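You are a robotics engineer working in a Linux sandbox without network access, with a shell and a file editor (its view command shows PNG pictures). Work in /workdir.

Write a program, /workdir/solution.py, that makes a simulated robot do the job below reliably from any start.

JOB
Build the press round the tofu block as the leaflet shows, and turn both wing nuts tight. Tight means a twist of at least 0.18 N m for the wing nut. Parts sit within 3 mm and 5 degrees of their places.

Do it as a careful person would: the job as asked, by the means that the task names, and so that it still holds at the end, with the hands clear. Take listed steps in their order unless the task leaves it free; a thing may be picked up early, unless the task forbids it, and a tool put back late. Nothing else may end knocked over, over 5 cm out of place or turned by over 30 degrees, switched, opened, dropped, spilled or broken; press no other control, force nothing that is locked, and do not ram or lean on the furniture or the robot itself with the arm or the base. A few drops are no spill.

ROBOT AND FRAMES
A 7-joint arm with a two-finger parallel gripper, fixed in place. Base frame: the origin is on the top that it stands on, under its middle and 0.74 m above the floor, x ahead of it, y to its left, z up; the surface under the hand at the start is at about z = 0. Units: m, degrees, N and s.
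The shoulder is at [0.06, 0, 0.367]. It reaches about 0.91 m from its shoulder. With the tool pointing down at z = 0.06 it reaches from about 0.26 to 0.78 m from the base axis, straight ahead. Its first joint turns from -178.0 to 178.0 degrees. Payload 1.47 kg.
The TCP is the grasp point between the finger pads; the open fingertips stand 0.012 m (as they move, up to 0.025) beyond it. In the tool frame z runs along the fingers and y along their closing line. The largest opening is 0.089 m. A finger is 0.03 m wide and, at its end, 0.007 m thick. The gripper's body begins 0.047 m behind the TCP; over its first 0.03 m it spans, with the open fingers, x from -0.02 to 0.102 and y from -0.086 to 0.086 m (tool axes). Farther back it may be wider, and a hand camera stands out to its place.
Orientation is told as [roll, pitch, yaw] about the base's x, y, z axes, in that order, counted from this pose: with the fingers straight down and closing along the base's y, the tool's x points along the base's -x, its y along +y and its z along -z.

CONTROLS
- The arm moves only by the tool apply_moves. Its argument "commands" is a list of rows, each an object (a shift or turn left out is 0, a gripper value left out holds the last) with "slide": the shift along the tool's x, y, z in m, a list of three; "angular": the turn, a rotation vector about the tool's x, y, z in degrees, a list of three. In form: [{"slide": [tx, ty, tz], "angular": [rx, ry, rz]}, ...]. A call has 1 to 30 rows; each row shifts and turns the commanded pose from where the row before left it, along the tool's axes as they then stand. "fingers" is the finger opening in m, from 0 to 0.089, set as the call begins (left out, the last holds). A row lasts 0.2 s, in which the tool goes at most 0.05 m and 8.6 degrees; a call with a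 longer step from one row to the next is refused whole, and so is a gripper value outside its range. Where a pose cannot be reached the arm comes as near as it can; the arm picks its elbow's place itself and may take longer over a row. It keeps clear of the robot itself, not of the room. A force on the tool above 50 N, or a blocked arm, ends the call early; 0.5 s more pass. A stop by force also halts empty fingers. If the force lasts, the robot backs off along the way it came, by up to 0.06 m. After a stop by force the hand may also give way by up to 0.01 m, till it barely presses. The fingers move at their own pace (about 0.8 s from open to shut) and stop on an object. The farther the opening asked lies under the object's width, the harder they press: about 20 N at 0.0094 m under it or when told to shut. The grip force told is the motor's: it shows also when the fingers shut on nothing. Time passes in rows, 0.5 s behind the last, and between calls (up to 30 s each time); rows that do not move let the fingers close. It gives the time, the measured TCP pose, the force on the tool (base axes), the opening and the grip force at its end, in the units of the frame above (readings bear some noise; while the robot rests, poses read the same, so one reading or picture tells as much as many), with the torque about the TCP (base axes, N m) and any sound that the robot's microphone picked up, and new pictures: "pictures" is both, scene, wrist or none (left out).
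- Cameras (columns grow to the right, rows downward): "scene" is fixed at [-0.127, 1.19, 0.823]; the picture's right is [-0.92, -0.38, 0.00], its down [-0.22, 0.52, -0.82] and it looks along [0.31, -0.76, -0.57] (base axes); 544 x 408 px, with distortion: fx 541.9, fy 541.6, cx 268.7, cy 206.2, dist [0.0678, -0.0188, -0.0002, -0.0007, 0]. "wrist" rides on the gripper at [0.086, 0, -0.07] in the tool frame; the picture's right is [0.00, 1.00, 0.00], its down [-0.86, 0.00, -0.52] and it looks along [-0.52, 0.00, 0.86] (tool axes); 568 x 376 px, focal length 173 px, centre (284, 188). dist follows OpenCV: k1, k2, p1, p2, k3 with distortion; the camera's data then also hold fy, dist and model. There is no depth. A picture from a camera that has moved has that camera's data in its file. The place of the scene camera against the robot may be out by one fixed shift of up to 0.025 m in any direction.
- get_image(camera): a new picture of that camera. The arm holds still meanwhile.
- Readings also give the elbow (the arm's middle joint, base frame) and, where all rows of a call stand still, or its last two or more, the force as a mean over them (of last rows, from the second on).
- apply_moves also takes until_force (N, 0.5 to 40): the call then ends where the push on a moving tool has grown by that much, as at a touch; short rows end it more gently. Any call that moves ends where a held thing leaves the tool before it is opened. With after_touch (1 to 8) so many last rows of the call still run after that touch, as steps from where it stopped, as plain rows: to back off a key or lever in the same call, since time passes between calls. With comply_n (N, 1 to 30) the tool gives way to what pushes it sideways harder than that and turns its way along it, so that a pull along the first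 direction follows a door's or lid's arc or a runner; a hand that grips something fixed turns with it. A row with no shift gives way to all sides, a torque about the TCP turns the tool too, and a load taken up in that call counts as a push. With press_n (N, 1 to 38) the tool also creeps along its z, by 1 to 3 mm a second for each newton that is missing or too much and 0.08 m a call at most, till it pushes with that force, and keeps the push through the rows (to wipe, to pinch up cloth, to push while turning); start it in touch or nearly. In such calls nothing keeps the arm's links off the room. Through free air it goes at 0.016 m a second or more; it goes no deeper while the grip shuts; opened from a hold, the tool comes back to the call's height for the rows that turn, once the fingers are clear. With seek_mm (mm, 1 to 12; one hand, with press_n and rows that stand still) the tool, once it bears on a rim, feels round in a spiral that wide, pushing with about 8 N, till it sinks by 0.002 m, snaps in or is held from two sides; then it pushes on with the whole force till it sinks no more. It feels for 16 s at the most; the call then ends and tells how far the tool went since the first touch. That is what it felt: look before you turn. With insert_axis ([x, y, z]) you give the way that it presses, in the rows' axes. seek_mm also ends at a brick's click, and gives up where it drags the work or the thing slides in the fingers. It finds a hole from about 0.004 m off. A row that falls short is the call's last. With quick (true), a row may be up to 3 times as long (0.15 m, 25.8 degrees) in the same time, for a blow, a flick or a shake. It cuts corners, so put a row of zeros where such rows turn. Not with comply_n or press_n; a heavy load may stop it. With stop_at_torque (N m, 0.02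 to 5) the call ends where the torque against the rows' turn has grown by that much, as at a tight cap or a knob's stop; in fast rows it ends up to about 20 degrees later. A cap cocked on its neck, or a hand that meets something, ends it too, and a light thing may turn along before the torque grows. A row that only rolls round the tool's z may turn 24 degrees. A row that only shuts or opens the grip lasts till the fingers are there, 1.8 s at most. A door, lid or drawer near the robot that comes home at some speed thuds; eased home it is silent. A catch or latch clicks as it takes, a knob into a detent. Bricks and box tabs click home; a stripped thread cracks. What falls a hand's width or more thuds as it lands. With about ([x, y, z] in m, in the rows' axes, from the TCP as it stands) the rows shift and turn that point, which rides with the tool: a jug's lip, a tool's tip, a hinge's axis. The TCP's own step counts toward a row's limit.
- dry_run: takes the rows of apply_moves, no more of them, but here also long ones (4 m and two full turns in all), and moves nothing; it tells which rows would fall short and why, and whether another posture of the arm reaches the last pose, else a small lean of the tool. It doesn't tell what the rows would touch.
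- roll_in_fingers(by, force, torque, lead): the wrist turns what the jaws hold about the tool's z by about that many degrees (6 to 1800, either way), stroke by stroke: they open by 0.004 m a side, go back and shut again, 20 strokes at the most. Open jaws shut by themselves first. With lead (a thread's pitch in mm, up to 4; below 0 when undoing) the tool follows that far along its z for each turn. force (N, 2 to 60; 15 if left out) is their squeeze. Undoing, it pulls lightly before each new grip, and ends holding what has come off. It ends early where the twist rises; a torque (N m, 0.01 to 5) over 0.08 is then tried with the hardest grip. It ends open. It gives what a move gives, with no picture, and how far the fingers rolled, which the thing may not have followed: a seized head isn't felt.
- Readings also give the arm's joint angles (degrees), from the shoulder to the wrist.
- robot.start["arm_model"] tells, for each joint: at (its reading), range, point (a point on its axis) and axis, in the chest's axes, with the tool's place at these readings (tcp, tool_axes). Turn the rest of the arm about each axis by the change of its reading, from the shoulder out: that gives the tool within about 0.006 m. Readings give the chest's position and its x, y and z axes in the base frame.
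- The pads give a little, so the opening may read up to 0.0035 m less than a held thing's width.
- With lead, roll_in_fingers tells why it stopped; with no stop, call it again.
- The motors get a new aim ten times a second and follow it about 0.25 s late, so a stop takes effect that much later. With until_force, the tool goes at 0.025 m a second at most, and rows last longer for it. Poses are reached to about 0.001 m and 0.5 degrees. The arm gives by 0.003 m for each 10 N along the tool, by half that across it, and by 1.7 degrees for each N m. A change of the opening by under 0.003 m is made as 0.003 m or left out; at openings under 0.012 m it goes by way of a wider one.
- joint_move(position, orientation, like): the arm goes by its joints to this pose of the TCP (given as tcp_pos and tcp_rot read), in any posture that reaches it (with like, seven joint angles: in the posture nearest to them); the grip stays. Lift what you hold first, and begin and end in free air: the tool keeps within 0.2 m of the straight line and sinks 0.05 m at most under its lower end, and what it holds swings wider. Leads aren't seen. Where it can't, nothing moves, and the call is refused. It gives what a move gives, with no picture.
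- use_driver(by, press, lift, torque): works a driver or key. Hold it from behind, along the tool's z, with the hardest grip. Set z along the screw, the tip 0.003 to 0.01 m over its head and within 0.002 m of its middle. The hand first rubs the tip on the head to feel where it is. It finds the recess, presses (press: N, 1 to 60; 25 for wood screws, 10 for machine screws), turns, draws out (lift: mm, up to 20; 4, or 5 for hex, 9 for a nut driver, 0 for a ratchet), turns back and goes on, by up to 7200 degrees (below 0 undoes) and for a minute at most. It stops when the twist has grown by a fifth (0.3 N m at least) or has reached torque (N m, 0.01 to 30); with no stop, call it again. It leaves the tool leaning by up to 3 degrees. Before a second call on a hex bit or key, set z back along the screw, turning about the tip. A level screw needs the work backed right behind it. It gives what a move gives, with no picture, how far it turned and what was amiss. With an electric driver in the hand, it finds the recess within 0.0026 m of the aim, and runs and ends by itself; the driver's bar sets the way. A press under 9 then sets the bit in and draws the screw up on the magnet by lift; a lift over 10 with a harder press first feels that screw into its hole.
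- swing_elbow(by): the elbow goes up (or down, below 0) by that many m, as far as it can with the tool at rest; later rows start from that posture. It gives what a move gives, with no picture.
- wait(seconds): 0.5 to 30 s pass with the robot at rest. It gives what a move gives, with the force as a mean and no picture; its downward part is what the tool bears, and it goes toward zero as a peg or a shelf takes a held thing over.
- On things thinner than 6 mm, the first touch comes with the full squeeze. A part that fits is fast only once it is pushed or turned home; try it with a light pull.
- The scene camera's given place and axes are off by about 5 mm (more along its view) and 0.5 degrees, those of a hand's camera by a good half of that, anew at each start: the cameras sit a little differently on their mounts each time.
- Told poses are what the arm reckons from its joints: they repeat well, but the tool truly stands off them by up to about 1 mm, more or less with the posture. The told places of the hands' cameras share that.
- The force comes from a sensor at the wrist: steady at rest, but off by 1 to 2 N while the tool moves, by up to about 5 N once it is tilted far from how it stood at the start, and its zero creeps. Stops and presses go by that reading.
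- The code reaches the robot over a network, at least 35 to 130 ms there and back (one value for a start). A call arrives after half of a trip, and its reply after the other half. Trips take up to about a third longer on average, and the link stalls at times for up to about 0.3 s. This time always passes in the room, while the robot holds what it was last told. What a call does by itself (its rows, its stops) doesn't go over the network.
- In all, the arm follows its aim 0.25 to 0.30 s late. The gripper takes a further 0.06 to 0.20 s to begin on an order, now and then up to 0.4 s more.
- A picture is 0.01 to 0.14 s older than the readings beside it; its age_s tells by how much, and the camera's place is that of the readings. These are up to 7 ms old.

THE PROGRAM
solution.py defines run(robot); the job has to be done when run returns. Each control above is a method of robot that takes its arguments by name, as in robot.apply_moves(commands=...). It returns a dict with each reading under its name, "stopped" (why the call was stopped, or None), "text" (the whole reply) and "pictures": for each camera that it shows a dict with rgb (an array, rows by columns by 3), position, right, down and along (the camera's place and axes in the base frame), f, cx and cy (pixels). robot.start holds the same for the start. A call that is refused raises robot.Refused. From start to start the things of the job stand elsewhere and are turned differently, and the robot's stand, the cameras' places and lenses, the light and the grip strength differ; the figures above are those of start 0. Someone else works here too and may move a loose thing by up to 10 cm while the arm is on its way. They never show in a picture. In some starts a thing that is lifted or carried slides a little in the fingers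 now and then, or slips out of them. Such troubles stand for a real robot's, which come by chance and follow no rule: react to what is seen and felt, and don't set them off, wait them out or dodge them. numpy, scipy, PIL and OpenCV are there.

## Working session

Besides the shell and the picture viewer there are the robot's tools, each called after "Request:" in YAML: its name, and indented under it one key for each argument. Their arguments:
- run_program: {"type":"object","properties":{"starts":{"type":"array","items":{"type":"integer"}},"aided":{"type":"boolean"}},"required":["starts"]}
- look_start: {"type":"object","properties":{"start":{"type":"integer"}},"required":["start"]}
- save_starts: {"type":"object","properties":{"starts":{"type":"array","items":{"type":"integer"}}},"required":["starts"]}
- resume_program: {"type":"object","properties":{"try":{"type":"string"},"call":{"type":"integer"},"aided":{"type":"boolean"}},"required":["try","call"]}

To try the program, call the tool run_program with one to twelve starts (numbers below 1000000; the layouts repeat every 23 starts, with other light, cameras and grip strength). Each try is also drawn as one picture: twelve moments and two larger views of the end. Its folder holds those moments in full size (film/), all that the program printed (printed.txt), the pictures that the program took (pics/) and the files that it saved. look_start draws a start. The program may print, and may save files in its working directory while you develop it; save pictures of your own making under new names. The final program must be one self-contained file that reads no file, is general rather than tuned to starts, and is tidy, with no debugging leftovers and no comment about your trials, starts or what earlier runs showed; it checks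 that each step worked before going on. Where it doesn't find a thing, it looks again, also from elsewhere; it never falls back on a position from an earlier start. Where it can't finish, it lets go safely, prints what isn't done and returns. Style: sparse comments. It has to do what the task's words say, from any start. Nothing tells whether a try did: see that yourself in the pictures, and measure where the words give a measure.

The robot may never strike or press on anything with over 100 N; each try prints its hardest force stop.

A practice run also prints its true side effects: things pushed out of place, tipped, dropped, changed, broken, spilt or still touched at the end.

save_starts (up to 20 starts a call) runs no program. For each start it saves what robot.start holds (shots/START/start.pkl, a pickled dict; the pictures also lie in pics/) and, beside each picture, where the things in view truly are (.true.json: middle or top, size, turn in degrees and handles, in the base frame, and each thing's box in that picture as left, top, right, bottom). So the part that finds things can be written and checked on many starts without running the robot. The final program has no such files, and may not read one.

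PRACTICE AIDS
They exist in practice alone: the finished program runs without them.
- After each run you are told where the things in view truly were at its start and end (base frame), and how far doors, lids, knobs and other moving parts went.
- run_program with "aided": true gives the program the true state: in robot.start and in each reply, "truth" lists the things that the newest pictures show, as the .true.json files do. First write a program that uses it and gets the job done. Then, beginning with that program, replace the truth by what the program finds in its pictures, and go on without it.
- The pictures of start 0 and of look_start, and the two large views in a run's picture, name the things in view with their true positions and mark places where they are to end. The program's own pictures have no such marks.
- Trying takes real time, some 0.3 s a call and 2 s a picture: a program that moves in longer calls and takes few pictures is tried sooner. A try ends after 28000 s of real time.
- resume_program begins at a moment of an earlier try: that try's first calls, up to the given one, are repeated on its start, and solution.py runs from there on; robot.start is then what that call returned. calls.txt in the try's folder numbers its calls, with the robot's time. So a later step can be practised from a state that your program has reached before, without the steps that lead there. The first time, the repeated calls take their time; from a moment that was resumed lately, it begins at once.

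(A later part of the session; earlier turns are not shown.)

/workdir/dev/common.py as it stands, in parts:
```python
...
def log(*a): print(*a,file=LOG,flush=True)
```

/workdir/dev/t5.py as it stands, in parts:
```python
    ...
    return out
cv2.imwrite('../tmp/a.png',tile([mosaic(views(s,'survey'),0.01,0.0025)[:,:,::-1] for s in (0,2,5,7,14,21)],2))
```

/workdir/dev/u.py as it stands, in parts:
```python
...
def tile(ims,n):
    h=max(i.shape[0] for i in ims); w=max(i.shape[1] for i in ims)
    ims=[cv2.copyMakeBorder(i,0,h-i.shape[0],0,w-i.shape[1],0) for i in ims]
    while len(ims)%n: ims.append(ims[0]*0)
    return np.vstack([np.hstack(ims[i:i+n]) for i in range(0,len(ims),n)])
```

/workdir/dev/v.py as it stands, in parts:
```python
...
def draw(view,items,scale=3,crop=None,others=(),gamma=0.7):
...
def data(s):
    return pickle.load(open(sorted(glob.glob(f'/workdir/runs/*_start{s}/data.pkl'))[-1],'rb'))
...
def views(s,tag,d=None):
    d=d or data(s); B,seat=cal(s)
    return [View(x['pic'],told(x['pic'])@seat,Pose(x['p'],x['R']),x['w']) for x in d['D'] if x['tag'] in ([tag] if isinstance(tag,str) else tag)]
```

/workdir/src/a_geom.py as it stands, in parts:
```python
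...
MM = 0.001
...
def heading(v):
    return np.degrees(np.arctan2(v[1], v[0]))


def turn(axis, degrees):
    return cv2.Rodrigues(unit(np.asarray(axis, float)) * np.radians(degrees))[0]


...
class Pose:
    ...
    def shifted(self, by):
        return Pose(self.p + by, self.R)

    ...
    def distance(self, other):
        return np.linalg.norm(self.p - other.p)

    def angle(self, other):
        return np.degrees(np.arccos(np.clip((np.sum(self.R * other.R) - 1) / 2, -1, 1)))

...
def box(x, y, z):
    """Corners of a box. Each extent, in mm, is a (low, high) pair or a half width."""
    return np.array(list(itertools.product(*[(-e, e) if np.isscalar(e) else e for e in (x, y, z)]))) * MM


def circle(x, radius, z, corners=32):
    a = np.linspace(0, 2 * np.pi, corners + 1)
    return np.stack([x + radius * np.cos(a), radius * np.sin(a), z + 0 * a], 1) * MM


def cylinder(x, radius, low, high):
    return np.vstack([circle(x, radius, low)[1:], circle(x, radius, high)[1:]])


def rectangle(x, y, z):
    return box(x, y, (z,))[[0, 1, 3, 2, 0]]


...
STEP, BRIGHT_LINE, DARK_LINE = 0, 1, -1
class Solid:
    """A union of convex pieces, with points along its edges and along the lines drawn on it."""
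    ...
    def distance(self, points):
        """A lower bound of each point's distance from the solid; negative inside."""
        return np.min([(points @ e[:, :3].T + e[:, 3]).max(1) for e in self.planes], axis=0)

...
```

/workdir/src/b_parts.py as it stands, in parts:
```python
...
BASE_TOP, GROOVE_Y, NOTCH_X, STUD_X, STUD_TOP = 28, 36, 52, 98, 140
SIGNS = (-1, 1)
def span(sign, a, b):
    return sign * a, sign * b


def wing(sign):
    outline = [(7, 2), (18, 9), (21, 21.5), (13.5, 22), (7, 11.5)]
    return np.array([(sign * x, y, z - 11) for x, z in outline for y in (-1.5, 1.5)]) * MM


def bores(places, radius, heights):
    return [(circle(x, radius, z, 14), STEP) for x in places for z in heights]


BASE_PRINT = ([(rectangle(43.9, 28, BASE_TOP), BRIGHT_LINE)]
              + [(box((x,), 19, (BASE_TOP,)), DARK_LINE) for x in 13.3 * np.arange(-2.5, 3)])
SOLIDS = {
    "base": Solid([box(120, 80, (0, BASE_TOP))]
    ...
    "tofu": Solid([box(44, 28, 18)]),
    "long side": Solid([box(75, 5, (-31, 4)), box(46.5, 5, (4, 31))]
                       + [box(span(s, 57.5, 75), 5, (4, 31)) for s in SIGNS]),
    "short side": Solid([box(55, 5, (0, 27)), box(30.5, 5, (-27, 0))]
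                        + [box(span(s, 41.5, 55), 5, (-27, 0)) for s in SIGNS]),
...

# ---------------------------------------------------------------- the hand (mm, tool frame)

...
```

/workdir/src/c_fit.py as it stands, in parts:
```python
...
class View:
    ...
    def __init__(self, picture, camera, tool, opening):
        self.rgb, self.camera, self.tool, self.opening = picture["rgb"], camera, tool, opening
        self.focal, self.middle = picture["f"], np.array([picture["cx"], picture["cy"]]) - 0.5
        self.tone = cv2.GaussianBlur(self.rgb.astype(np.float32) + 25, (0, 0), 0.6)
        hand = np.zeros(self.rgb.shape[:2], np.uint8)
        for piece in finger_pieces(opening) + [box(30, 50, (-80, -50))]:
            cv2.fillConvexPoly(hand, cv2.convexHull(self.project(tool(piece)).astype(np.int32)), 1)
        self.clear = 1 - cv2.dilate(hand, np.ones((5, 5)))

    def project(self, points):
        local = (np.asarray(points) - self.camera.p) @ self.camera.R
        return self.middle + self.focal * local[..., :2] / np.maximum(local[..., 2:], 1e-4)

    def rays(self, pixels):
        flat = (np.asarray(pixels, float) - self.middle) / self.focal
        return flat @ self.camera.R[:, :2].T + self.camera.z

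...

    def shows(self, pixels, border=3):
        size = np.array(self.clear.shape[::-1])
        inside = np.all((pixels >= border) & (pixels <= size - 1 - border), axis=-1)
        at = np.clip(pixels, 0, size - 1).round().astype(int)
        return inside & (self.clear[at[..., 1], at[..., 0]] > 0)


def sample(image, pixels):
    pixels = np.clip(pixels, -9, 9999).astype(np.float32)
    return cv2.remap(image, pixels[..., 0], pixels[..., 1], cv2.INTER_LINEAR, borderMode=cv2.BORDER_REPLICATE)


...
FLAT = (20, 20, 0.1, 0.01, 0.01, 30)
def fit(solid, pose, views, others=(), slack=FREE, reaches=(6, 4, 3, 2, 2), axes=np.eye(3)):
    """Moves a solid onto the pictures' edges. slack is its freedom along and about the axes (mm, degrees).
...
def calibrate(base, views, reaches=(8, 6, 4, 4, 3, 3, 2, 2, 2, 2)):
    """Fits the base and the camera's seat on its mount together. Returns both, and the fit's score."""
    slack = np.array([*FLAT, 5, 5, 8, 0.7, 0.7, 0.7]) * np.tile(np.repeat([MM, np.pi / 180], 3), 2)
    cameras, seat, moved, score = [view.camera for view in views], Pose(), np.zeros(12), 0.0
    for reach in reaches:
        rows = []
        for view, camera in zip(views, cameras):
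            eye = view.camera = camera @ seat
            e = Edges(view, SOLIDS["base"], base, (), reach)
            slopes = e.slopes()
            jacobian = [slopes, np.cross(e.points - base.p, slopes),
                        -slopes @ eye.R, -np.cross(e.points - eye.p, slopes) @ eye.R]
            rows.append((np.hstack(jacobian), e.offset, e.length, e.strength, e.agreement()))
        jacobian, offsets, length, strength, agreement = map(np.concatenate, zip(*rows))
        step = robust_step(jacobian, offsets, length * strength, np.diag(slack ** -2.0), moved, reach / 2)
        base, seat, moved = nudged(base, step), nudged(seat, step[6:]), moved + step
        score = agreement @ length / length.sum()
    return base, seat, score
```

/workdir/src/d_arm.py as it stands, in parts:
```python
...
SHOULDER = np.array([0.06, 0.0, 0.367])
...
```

View /workdir/tmp/a.png

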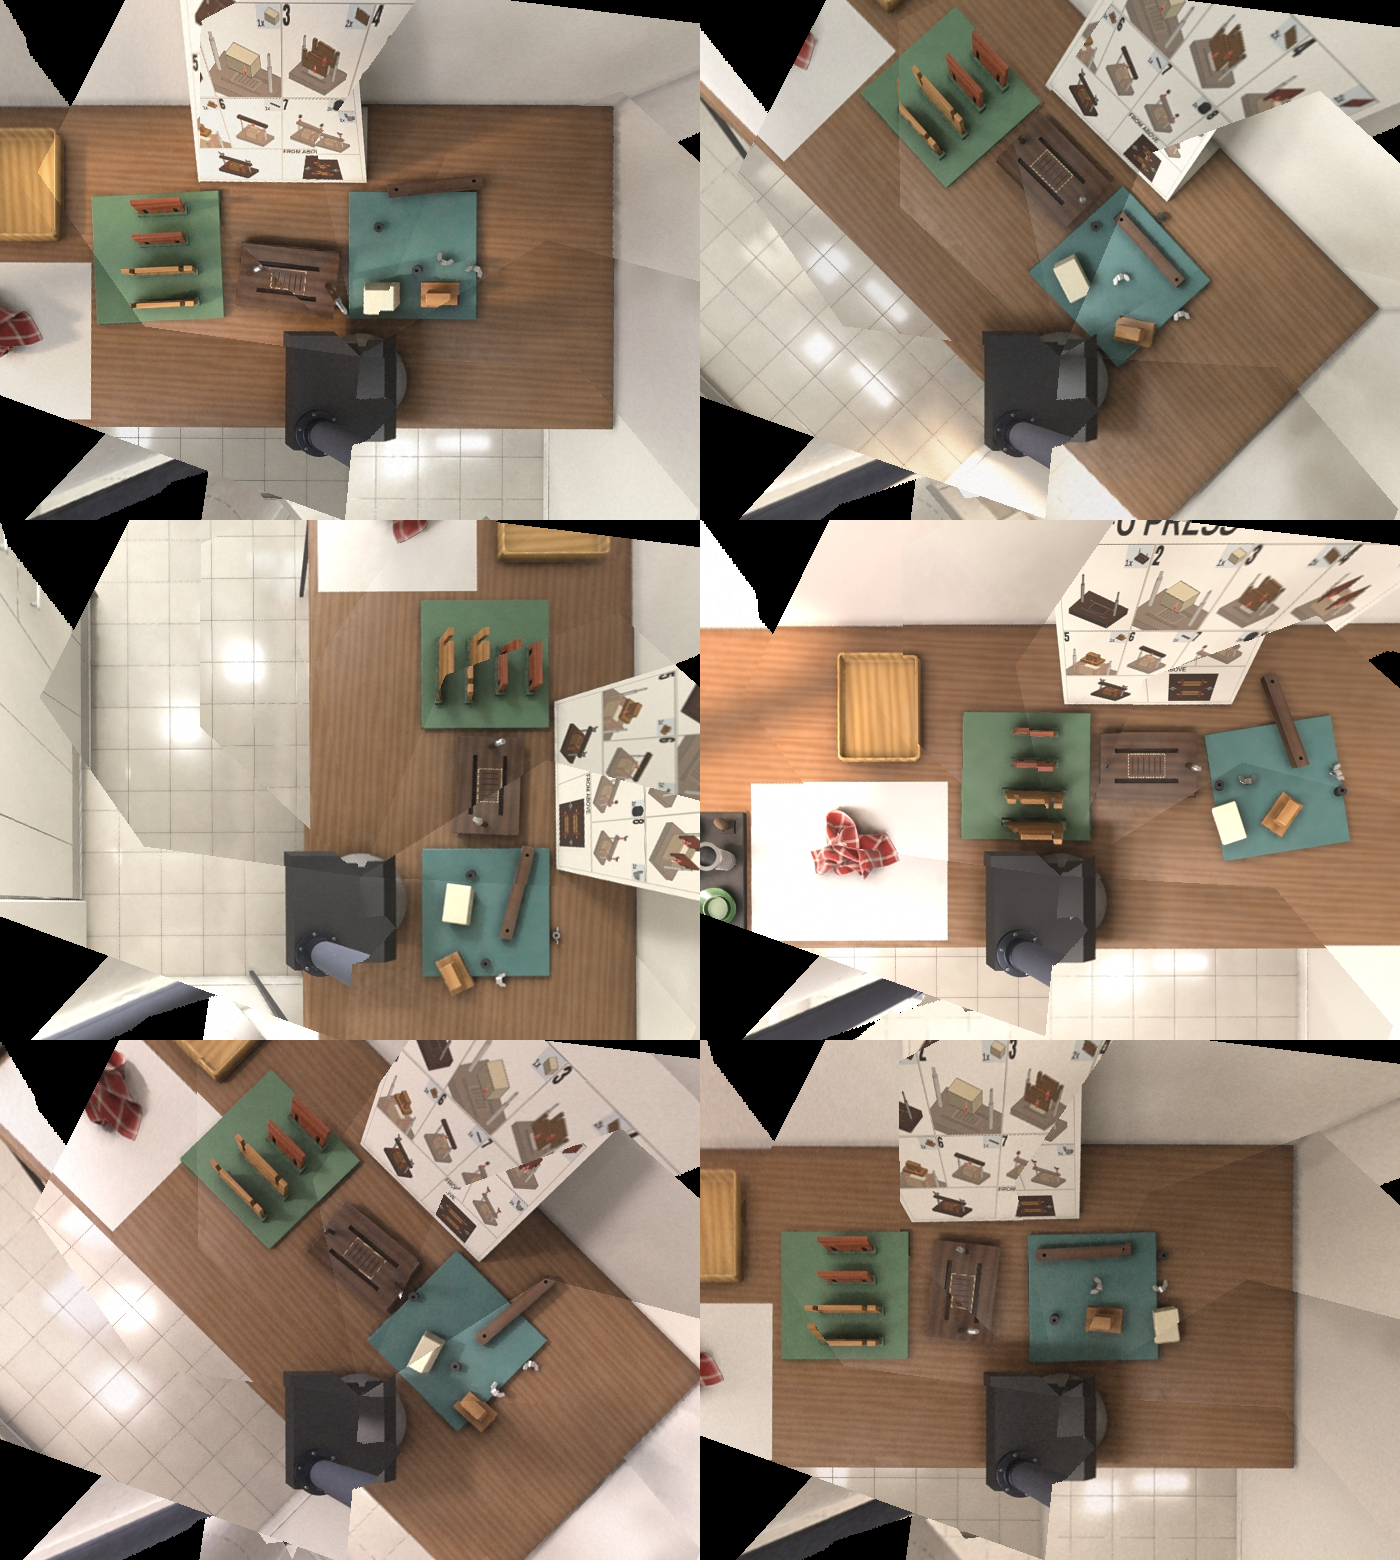

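```bash
cd /workdir/dev && cat >> v.py <<'E'
NAMES={'tofu':'tofu block','lid':'press lid','bar':'press bar','collar':'black collar','nut':'wing nut','long side':'long mould side','short side':'short mould side','base':'tofu press base','green':'green board','teal':'teal board','leaflet':'tofu press leaflet'}
E
cat > t6.py <<'E'
from v import *
C={k:[] for k in list(NAMES)+['table']}
for s in range(23):
    d=data(s); V=views(s,'survey',d)
    for k,n in NAMES.items():
        for t in d['truth'][n]:
            c=np.array(t['centre']); R=turn(Z,t['yaw'])
            off={'base':[[0,.06,-.042],[0,-.06,-.042]],'green':[[.13,0,0],[-.13,0,0]],'teal':[[.13,.13,.005],[-.13,.13,.005],[0,0,0],[-.13,-.13,0],[.13,-.13,0]],'collar':[[.008,0,.004],[-.008,0,.004],[0,.008,.004]],'nut':[[0,0,0],[.004,0,0],[-.004,0,0]]}.get(k,[[0,0,0],[.02,0,0],[-.02,0,0],[0.035,0,0]])
            for v in V:
                px=v.project(Pose(c,R)(off))
                if v.shows(px).all() and np.linalg.norm(c-v.camera.p)<0.6: C[k].append(np.median(sample(v.tone,px[None])[0],0)-20)
    for v in V:
        g=d['truth']['green board'][0]; px=v.project(Pose(g['centre'],turn(Z,g['yaw']))([[-.1,-.2,0],[-0.05,.2,0]]))
        for p in px[v.shows(px)]: C['table'].append(sample(v.tone,p[None,None])[0,0]-20)
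im=np.full((800,1500,3),255,np.uint8)
cols={'tofu':(0,200,200),'lid':(0,128,255),'bar':(128,0,128),'collar':(0,0,0),'nut':(255,0,0),'long side':(0,90,140),'short side':(0,0,255),'base':(255,0,255),'green':(0,200,0),'teal':(200,200,0),'leaflet':(220,220,220),'table':(150,150,150)}
for i,(k,c) in enumerate(C.items()):
    L=np.log(np.array(c)); F=np.stack([L[:,0]-L[:,1],L[:,1]-L[:,2],L[:,1]],1)
    print(k,len(c),np.median(F,0).round(2),F.std(0).round(2),np.percentile(F,2,0).round(2),np.percentile(F,98,0).round(2))
    cv2.putText(im,k,(10,20+20*i),0,0.6,cols[k],2)
    for f in F:
        cv2.circle(im,(int(400+f[0]*400),int(650-f[1]*600)),2,cols[k],-1); cv2.circle(im,(int(1100+f[0]*400),int(800-(f[2]-2.8)*270)),2,cols[k],-1)
cv2.imwrite('../tmp/a.png',im)
E
python3 t6.py
```

```text
tofu 87 [0.04 0.14 5.41] [0.04 0.04 0.13] [-0.    0.07  5.12] [0.11 0.21 5.56]
lid 87 [0.3  0.4  4.68] [0.04 0.06 0.2 ] [0.23 0.28 4.24] [0.39 0.55 5.04]
bar 89 [0.25 0.21 4.36] [0.04 0.04 0.13] [0.19 0.14 4.12] [0.33 0.29 4.6 ]
collar 188 [-0.01  0.02  4.24] [0.05 0.04 0.21] [-0.11 -0.04  3.91] [0.1  0.1  4.71]
nut 189 [0.02 0.06 4.83] [0.06 0.04 0.33] [-0.13 -0.01  3.93] [0.13 0.14 5.31]
long side 71 [0.31 0.45 4.79] [0.04 0.06 0.2 ] [0.23 0.31 4.28] [0.39 0.54 5.1 ]
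short side 61 [0.54 0.35 4.32] [0.05 0.05 0.17] [0.45 0.24 4.1 ] [0.62 0.44 4.7 ]
base 78 [0.2  0.15 4.4 ] [0.05 0.05 0.23] [0.09 0.03 4.09] [0.28 0.25 4.9 ]
green 18 [-0.18  0.23  4.82] [0.04 0.03 0.13] [-0.24  0.18  4.61] [-0.12  0.29  5.05]
teal 43 [-0.25  0.05  4.76] [0.05 0.04 0.15] [-0.32 -0.01  4.44] [-0.1   0.12  4.97]
leaflet 23 [0.04 0.06 5.41] [0.03 0.03 0.09] [-0.02 -0.    5.24] [0.08 0.12 5.53]
table 81 [0.26 0.27 4.69] [0.05 0.06 0.18] [0.11 0.1  4.45] [0.33 0.36 5.17]
```

View /workdir/tmp/a.png

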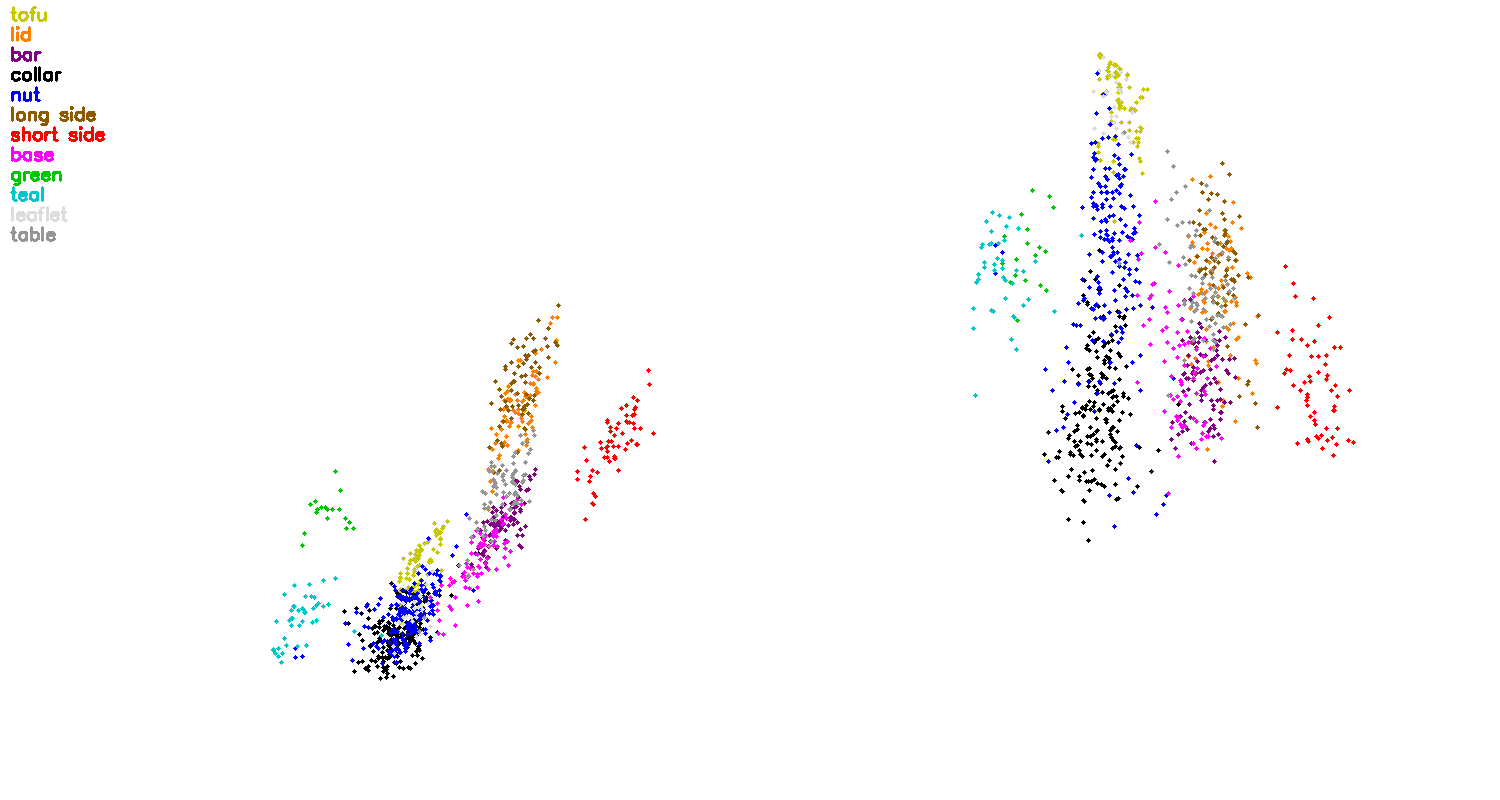

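```bash
cd /workdir/dev && cat > t7.py <<'E'
from v import *
ims=[]
for s in (0,2):
    d=data(s); V=views(s,'survey',d); t=d['truth'][NAMES['leaflet']][0]; print(t)
    P=Pose([*t['centre'][:2],0],turn(Z,t['yaw']))
    L=Solid([np.vstack([box(210,96,(0,)),box(210,(88,),(264,))])],spacing=0.01)
    V=sorted(V,key=lambda v:-v.shows(v.project(P(L.points))).mean())
    Bd=Solid([box(160,160,(0,10))],spacing=.01); it=[(L,P)]
    for n in('green','teal'):
        t=d['truth'][NAMES[n]][0]; it.append((Bd,Pose([*t['centre'][:2],0],turn(Z,t['yaw']))))
    ims+=[draw(v,it,1.3) for v in V[:2]]
cv2.imwrite('../tmp/a.png',tile(ims,2))
E
python3 t7.py
```

```text
{'name': 'tofu press leaflet', 'centre': [0.592, 0.196, 0.133], 'size': [0.42, 0.193, 0.265], 'yaw': -90.0, 'tilt': 0, 'foot_top_z': [0.0, 0.265]}
{'name': 'tofu press leaflet', 'centre': [0.663, -0.182, 0.133], 'size': [0.42, 0.193, 0.265], 'yaw': -134.0, 'tilt': 0, 'foot_top_z': [0.0, 0.265]}
```

View /workdir/tmp/a.png

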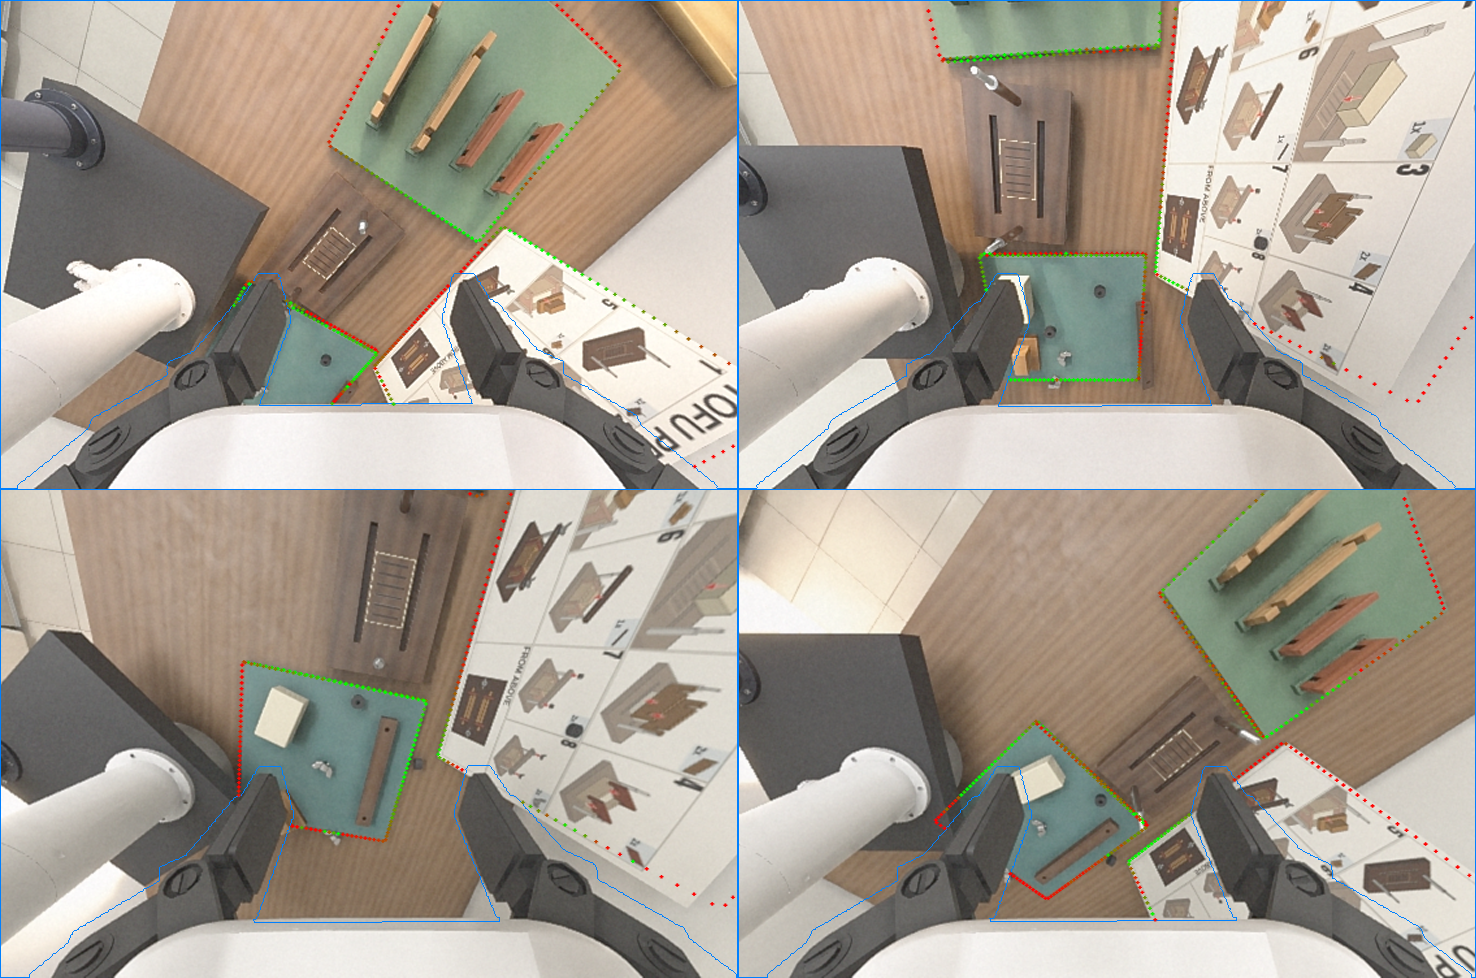

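```bash
cd /workdir && python3 - <<'E'
s=open('src/b_parts.py').read()
a=s.index('SOLIDS = {'); b=s.index('# ---------------------------------------------------------------- the hand')
s=s[:a]+'''UPRIGHT, ON_SIDE, ON_END, UPSIDE_DOWN = np.eye(3), turn(X, 90), turn(Y, 90), turn(X, 180)


class Kind(Solid):
    """A solid with its colour (log red/green, log green/blue, log green), that colour's spread,
    and the ways it can rest: each an orientation and the turn after which it looks the same."""

    def __init__(self, name, pieces, colour, spread, rests, lines=(), spacing=2.5):
        super().__init__(pieces, lines, spacing * MM)
        self.name, self.colour, self.spread, self.rests = name, colour, spread, rests
        self.radius = np.linalg.norm(self.corners, axis=1).max()


BASE = Kind("base", [box(120, 80, (0, BASE_TOP))] + [cylinder(s * STUD_X, 7, BASE_TOP, 104) for s in SIGNS]
            + [cylinder(s * STUD_X, 3.7, 104, STUD_TOP - 0.3) for s in SIGNS],
            (0.15, 0.11, 4.55), (0.08, 0.07, 0.3), [(UPRIGHT, 180)],
            BASE_PRINT + [(rectangle(75.5, span(s, 30.5, 41.5), BASE_TOP), STEP) for s in SIGNS], 4)
TOFU = Kind("tofu", [box(43.6, 27.6, 17.7)], (0.04, 0.13, 5.5), (0.08, 0.09, 0.4), [(UPRIGHT, 180), (ON_SIDE, 180)])
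LONG_SIDE = Kind("long side", [box(75, 5, (-31, 4)), box(46.5, 5, (4, 31))]
                 + [box(span(s, 57.5, 75), 5, (4, 31)) for s in SIGNS],
                 (0.26, 0.39, 4.9), (0.09, 0.1, 0.55), [(UPRIGHT, 180), (ON_SIDE, 360)])
SHORT_SIDE = Kind("short side", [box(55, 5, (0, 27)), box(30.5, 5, (-27, 0))]
                  + [box(span(s, 41.5, 55), 5, (-27, 0)) for s in SIGNS],
                  (0.46, 0.27, 4.55), (0.1, 0.11, 0.55), [(UPRIGHT, 180), (ON_SIDE, 360)])
LID = Kind("lid", [box(46, 30, (-20, -8)), box(25, 15, (-8, 20))],
           (0.26, 0.37, 4.9), (0.09, 0.1, 0.55), [(UPRIGHT, 180)])
BAR = Kind("bar", [box(118, 15, 8)], (0.2, 0.15, 4.45), (0.09, 0.08, 0.3), [(UPRIGHT, 180), (ON_SIDE, 180)],
           bores((-STUD_X, STUD_X), 4.6, (-8, 8)), 3)
COLLAR = Kind("collar", [cylinder(0, 12, -6, 6)], (0.0, 0.01, 4.3), (0.07, 0.07, 0.35),
              [(UPRIGHT, 1), (ON_SIDE, 180)], bores((0,), 4.3, (-6, 6)))
NUT = Kind("wing nut", [cylinder(0, 9, -11, 2)] + [wing(s) for s in SIGNS], (0.02, 0.04, 5.2), (0.07, 0.07, 0.55),
           [(UPRIGHT, 180)] + [(ON_SIDE @ turn(Z, roll), 360) for roll in (-21, 0, 21)] + [(turn(X, 111), 360)],
           bores((0,), 4, (-11, 2)), 1.8)
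BOARD = Kind("board", [box(159.5, 159.5, (0, 10))], (-0.2, 0.11, 4.9), (0.1, 0.16, 0.6), [(UPRIGHT, 90)], spacing=8)
LEAFLET = Kind("leaflet", [np.vstack([box(210, 97, (0,)), box(210, (85, 97), (265,))])],
               (0.04, 0.06, 5.55), (0.1, 0.1, 0.25), [(UPRIGHT, 360)], spacing=10)


'''+s[b:]
open('src/b_parts.py','w').write(s)
s=open('src/c_fit.py').read()
s=s.replace('SOLIDS["base"]','BASE')
s=s.replace('''        hand = np.zeros(self.rgb.shape[:2], np.uint8)
''','''        self.colours = np.log(self.tone) @ np.float32([[1, 0, 0], [-1, 1, 1], [0, -1, 0]])
        hand = np.zeros(self.rgb.shape[:2], np.uint8)
''')
s=s.replace('''

def sample(image''','''
    def likeness(self, kind, pixels):
        return np.exp(-(((sample(self.colours, pixels) - kind.colour) / kind.spread) ** 2).sum(-1) / 2)


def sample(image''')
open('src/c_fit.py','w').write(s)
E
cat > src/c_gind.py <<'E'


# ---------------------------------------------------------------- finding things

def silhouette(shape, outlines):
    mask = np.zeros(shape, np.uint8)
    for outline in outlines:
        cv2.fillConvexPoly(mask, cv2.convexHull((np.clip(outline, -9999, 9999) * 8).astype(np.int32)), 1, shift=3)
    return mask


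def views_of(spot, views, count, spread=0.03):
    """The views that show a spot best."""
    around = spot + spread * np.array([0 * X, X, -X, Y, -Y])
    worth = [view.shows(view.project(around)).mean() ** 2 / np.linalg.norm(view.camera.p - spot) for view in views]
    return [views[i] for i in np.argsort(worth)[::-1][:count] if worth[i] > 0.5]


def sightings(kind, rests, views, spot, radius):
    """For each way a thing could lie near a spot, the place where its outline best encloses its colour."""
    sizes = np.sort(np.ptp(kind.pieces[0] if kind is BASE else kind.corners, axis=0))
    cell = sizes[1] / (24 if sizes[1] > 0.1 else 14)
    half, play = int(1.25 * kind.radius / cell) + 4, int(radius / cell) + 1
    ticks = np.arange(-half - play, half + play + 1) * cell
    level = spot[2] + min(sizes[0], 0.02)
    grid = np.stack(np.broadcast_arrays(spot[0] + ticks, spot[1] + ticks[:, None], level), -1)
    maps = []
    for view in views:
        pixels = view.project(grid)
        alike, seen = view.likeness(kind, pixels), view.shows(pixels, 0)
        maps.append(np.where(seen, alike, alike[seen].mean()).astype(np.float32))
    if not maps or max(cv2.blur(alike, (5, 5))[half:-half, half:-half].max() for alike in maps) < 0.2:
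        return []
    found = []
    for rest, period in rests:
        height = spot[2] - (kind.corners @ rest[2]).min()
        for yaw in np.arange(0, period, 15 if kind.radius < 0.06 else 7.5):
            pose, contrast = Pose([*spot[:2], height], turn(Z, yaw) @ rest), 0
            for view, alike in zip(views, maps):
                shadows = [view.cast(pose(piece), level) for piece in kind.pieces]
                inside = silhouette((2 * half + 1,) * 2, [(s - spot)[:, :2] / cell + half for s in shadows])
                rim = inside - cv2.erode(inside, np.ones((9, 9)))
                ring = cv2.dilate(inside, np.ones((7, 7))) - inside
                kernel = (rim / rim.sum() - ring / ring.sum()).astype(np.float32)
                contrast = contrast + cv2.matchTemplate(alike, kernel, cv2.TM_CCORR) / len(maps)
            _, best, _, at = cv2.minMaxLoc(contrast)
            found.append((best, pose.shifted(np.array([at[0] - play, at[1] - play, 0]) * cell)))
    return found


def apart(found, distance, angle=360):
    """The best of the scored poses that aren't like a better one."""
    kept = []
    for score, pose in sorted(found, key=lambda item: -item[0]):
        if all(pose.distance(other) > distance or pose.angle(other) > angle for other in kept):
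            kept.append(pose)
            yield score, pose


def colour_match(kind, pose, views):
    """How much a posed thing has its colour, and how much its surroundings do."""
    within, around = [], []
    for view in views:
        inside = silhouette(view.clear.shape, [view.project(pose(piece)) for piece in kind.pieces])
        ring = cv2.dilate(inside, np.ones((7, 7))) - inside
        for mask, pile in (inside, within), (ring, around):
            colours = view.colours[mask & view.clear > 0]
            pile += list(np.exp(-(((colours - kind.colour) / kind.spread) ** 2).sum(-1) / 2))
    return (np.mean(within), np.mean(around)) if within and around else (0.0, 0.0)
E
python3 - <<'E'
s=open('/workdir/src/c_fit.py').read()
a=s.index("    def rays("); b=s.index("    def shows(")
s=s[:a]+'''    def cast(self, points, z):
        """Where the lines of sight through the points meet a level."""
        eye = self.camera.p
        return eye + (points - eye) * (eye[2] - z) / np.maximum(eye[2] - points[:, 2:], 0.01)

'''+s[b:]
open('/workdir/src/c_fit.py','w').write(s)
E
cd dev; cat >> v.py <<'E'
KINDS={BASE:['tofu press base'],BOARD:['green board','teal board'],LEAFLET:['tofu press leaflet'],TOFU:['tofu block'],LONG_SIDE:['long mould side'],SHORT_SIDE:['short mould side'],LID:['press lid'],BAR:['press bar'],COLLAR:['black collar'],NUT:['wing nut']}
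def truths(d,k): return [t for n in KINDS[k] for t in d['truth'][n]]
def err(d,k,P): return min(np.linalg.norm((P.p-t['centre'])[:2]) for t in truths(d,k))*1000
cv2.setNumThreads(1)
E
cat > t8.py <<'E'
from v import *
import time
for s in map(int,sys.argv[1:]):
    d=data(s); V=views(s,'survey',d)
    for k in KINDS:
        t=time.time(); F=[]; step=0.12 if k.radius<0.13 else 0.16
        for x in np.arange(-0.3,0.85,step):
            for y in np.arange(-0.78,0.8,step):
                p=np.array([x,y,0.008 if k.radius<0.13 else 0]); r=np.hypot(x-.06,y)
                if 0.1<r<0.82 and -150<heading(p-SHOULDER)<110: F+=sightings(k,k.rests[:1] if k is not NUT else [k.rests[2]],views_of(p,V,2,0.06),p,step/2)
        t1=time.time(); out=[]
        for c,P in itertools.islice(apart(F,0.03),6):
            vs=views_of(P.p,V,3)
            Q,sc=fit(k,P,vs,slack=(20,20,6,6,6,30) if k.radius<0.13 else FLAT); a,b=colour_match(k,Q,vs)
            out.append(f"{'*' if err(d,k,Q)<6 else ' '}c{c:.2f} e{sc:.2f} {a:.1f}/{b:.1f} {err(d,k,P):3.0f}")
        print(s,f'{k.name:10} {t1-t:.1f} {time.time()-t1:.1f}','|'.join(out))
E
python3 t8.py 0 2 7
```

```text
0 base       1.3 0.5  c0.27 e0.36 0.4/0.2  36| c0.26 e0.39 0.4/0.3  13| c0.21 e0.09 0.5/0.3 482| c0.20 e0.20 0.4/0.1  88| c0.18 e0.13 0.3/0.1 438| c0.17 e0.11 0.4/0.3 452
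0 board      0.2 0.1  c0.59 e0.45 0.7/0.1  16| c0.40 e0.29 0.7/0.2  40| c0.40 e0.49 0.6/0.1  94|*c0.38 e0.76 0.5/0.0   8| c0.35 e0.15 0.6/0.2  54| c0.34 e0.30 0.4/0.1  34
0 leaflet    2.2 0.1  c0.33 e0.40 0.9/0.7 1198| c0.31 e0.16 0.4/0.4 227| c0.27 e0.34 0.9/0.6 1193| c0.27 e0.06 0.8/0.6 1107| c0.26 e0.12 0.6/0.4  20| c0.26 e0.15 0.7/0.4 269
0 tofu       0.7 0.1 *c0.51 e0.86 0.7/0.0   3| c0.38 e0.49 0.6/0.2 519| c0.36 e0.42 0.7/0.3 330| c0.29 e0.41 0.7/0.4 389| c0.27 e0.36 0.5/0.4 571| c0.27 e0.29 0.6/0.4 770
0 long side  1.6 0.1 *c0.46 e0.56 0.4/0.0   6| c0.35 e0.71 0.6/0.0   8| c0.31 e0.25 0.4/0.2 381| c0.25 e0.23 0.8/0.6 332| c0.23 e0.22 0.4/0.2 693| c0.22 e0.37 0.5/0.3 216
0 short side 0.6 0.1 *c0.50 e0.84 0.6/0.0   3|*c0.32 e0.89 0.7/0.0   9| c0.17 e0.23 0.4/0.2  48| c0.15 e0.26 0.3/0.2  45| c0.13 e0.34 0.4/0.3  38| c0.13 e0.28 0.5/0.2  32
0 lid        0.8 0.1 *c0.51 e0.77 0.6/0.0   2| c0.40 e0.25 0.5/0.2 293| c0.25 e0.28 0.2/0.1 642| c0.24 e0.22 0.5/0.2 343| c0.24 e0.24 0.3/0.2 836| c0.23 e0.39 0.6/0.3 755
0 bar        5.4 0.1 *c0.44 e0.71 0.8/0.3   6| c0.42 e0.46 0.7/0.3  28| c0.40 e0.37 0.7/0.3 211| c0.38 e0.37 0.7/0.3 253| c0.38 e0.35 0.8/0.4 189| c0.37 e0.44 0.6/0.2  64
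0 collar     0.2 0.1 *c0.53 e0.87 0.5/0.0   2|*c0.51 e0.81 0.5/0.0   1| c0.15 e0.44 0.2/0.0 316| c0.15 e0.16 0.4/0.4 347| c0.11 e0.23 0.4/0.3 337| c0.09 e0.52 0.1/0.1 147
0 wing nut   0.8 0.1 *c0.64 e0.72 0.6/0.0   1|*c0.59 e0.75 0.6/0.0   2| c0.37 e0.37 0.6/0.3 712| c0.34 e0.33 0.6/0.3 888| c0.33 e0.21 0.6/0.4 950| c0.33 e0.22 0.7/0.4 974
2 base       1.6 0.4  c0.42 e0.54 0.7/0.4   7| c0.26 e0.14 0.5/0.3  65| c0.20 e0.21 0.6/0.3  75| c0.17 e0.17 0.6/0.4  75| c0.17 e0.15 0.4/0.2 108| c0.17 e0.18 0.6/0.4  70
2 board      0.3 0.1 *c0.51 e0.70 0.6/0.0   5|*c0.47 e0.55 0.6/0.0   5| c0.41 e0.16 0.5/0.3  26| c0.31 e0.15 0.5/0.2  52| c0.31 e0.34 0.5/0.1  99| c0.27 e0.11 0.5/0.3  60
2 leaflet    2.5 0.1  c0.34 e0.58 0.9/0.5 506| c0.31 e0.31 0.8/0.3 902| c0.28 e0.55 0.6/0.5  24| c0.27 e0.50 0.7/0.5 1002| c0.27 e0.23 0.7/0.5 983| c0.26 e0.12 0.5/0.3 203
2 tofu       0.9 0.1 *c0.59 e0.87 0.5/0.1   3| c0.35 e0.29 0.5/0.2 339| c0.30 e0.57 0.7/0.4 368| c0.28 e0.32 0.6/0.3 477| c0.28 e0.31 0.4/0.2  40| c0.28 e0.52 0.6/0.5 789
2 long side  1.5 0.1  c0.59 e0.40 0.6/0.1  32|*c0.44 e0.78 0.6/0.0   6| c0.31 e0.39 0.5/0.3  38| c0.27 e0.46 0.6/0.1  21| c0.22 e0.24 0.4/0.2  70| c0.22 e0.18 0.3/0.2  66
2 short side 0.2 0.1  c0.56 e0.56 0.6/0.0  17| c0.56 e0.72 0.6/0.0  10| c0.26 e0.29 0.4/0.3  36| c0.22 e0.29 0.4/0.2  20| c0.20 e0.29 0.3/0.1  63| c0.18 e0.20 0.2/0.1  72
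2 lid        0.7 0.1 *c0.42 e0.67 0.5/0.0   3| c0.40 e0.27 0.3/0.1 763| c0.25 e0.40 0.4/0.1 764| c0.24 e0.26 0.3/0.1 795| c0.21 e0.33 0.4/0.3 772| c0.16 e0.30 0.2/0.2 685
2 bar        5.5 0.1 *c0.45 e0.86 0.4/0.0   1| c0.29 e0.64 0.4/0.1  43| c0.27 e0.35 0.5/0.3 182| c0.26 e0.35 0.4/0.2 513| c0.24 e0.32 0.4/0.2 347| c0.22 e0.42 0.7/0.6 308
2 collar     0.2 0.1  c0.68 e0.69 0.7/0.0 291|*c0.37 e0.81 0.4/0.0   2|*c0.24 e0.47 0.3/0.0   4| c0.19 e0.21 0.3/0.3 382| c0.13 e0.31 0.1/0.0 740| c0.12 e0.24 0.1/0.0 111
2 wing nut   0.9 0.1 *c0.60 e0.73 0.7/0.0   2|*c0.54 e0.77 0.8/0.0   2| c0.38 e0.35 0.8/0.5 538| c0.36 e0.31 0.8/0.4 893| c0.36 e0.38 0.8/0.5 513| c0.33 e0.29 0.7/0.4 309
7 base       1.1 0.5 *c0.37 e0.40 0.6/0.3   4| c0.24 e0.16 0.5/0.3  65| c0.18 e0.19 0.4/0.2  56| c0.18 e0.13 0.5/0.3  53| c0.17 e0.26 0.4/0.4  71| c0.14 e0.13 0.4/0.4 113
7 board      0.3 0.1 *c0.42 e0.71 0.7/0.0   9|*c0.32 e0.70 0.4/0.0  11| c0.30 e0.11 0.6/0.2  22| c0.26 e0.14 0.5/0.2  76| c0.25 e0.30 0.3/0.1 127| c0.25 e0.13 0.3/0.2  29
7 leaflet    2.6 0.1  c0.27 e0.25 0.7/0.4 170| c0.26 e0.31 0.8/0.6 832| c0.25 e0.33 0.8/0.6 817| c0.25 e0.15 0.7/0.4 159| c0.24 e0.21 0.7/0.5  10| c0.23 e0.12 0.7/0.6 170
7 tofu       0.9 0.1 *c0.61 e0.79 0.7/0.1   2| c0.35 e0.38 0.7/0.3 498| c0.32 e0.24 0.6/0.4 349| c0.29 e0.18 0.7/0.5 384| c0.25 e0.36 0.8/0.5 389| c0.22 e0.19 0.5/0.4 734
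7 long side  1.8 0.2 *c0.46 e0.75 0.5/0.0   7|*c0.34 e0.74 0.5/0.0   7| c0.31 e0.38 0.3/0.1  52| c0.31 e0.42 0.8/0.7 335| c0.28 e0.31 0.8/0.7 383| c0.26 e0.22 0.3/0.1 624
7 short side 0.5 0.1 *c0.42 e0.65 0.5/0.0   4|*c0.24 e0.55 0.4/0.1   4| c0.18 e0.26 0.3/0.2  31| c0.13 e0.26 0.2/0.1  36| c0.10 e0.22 0.2/0.1  67| c0.10 e0.38 0.1/0.0 163
7 lid        0.8 0.1 *c0.58 e0.63 0.7/0.0   4| c0.29 e0.39 0.9/0.6 962| c0.24 e0.39 0.3/0.2 627| c0.24 e0.37 0.8/0.6 994| c0.24 e0.25 0.4/0.1 598| c0.22 e0.22 0.3/0.1 625
7 bar        4.2 0.1 *c0.34 e0.84 0.7/0.2   2| c0.26 e0.36 0.4/0.1 880| c0.25 e0.39 0.4/0.2 740| c0.24 e0.40 0.3/0.1 618| c0.23 e0.63 0.6/0.3  33| c0.19 e0.24 0.2/0.1 1371
7 collar     0.2 0.0 *c0.39 e0.82 0.5/0.0   3|*c0.28 e0.87 0.5/0.0   4| c0.17 e0.36 0.3/0.2 1251| c0.13 e0.30 0.4/0.2 1221| c0.13 e0.39 0.4/0.2 1230| c0.11 e0.38 0.2/0.0 374
7 wing nut   0.9 0.1 *c0.60 e0.71 0.6/0.1   1|*c0.45 e0.55 0.5/0.1   2| c0.30 e0.35 0.6/0.3 364| c0.30 e0.30 0.5/0.2 1308| c0.27 e0.41 0.5/0.2 410| c0.26 e0.20 0.3/0.2 1216
```

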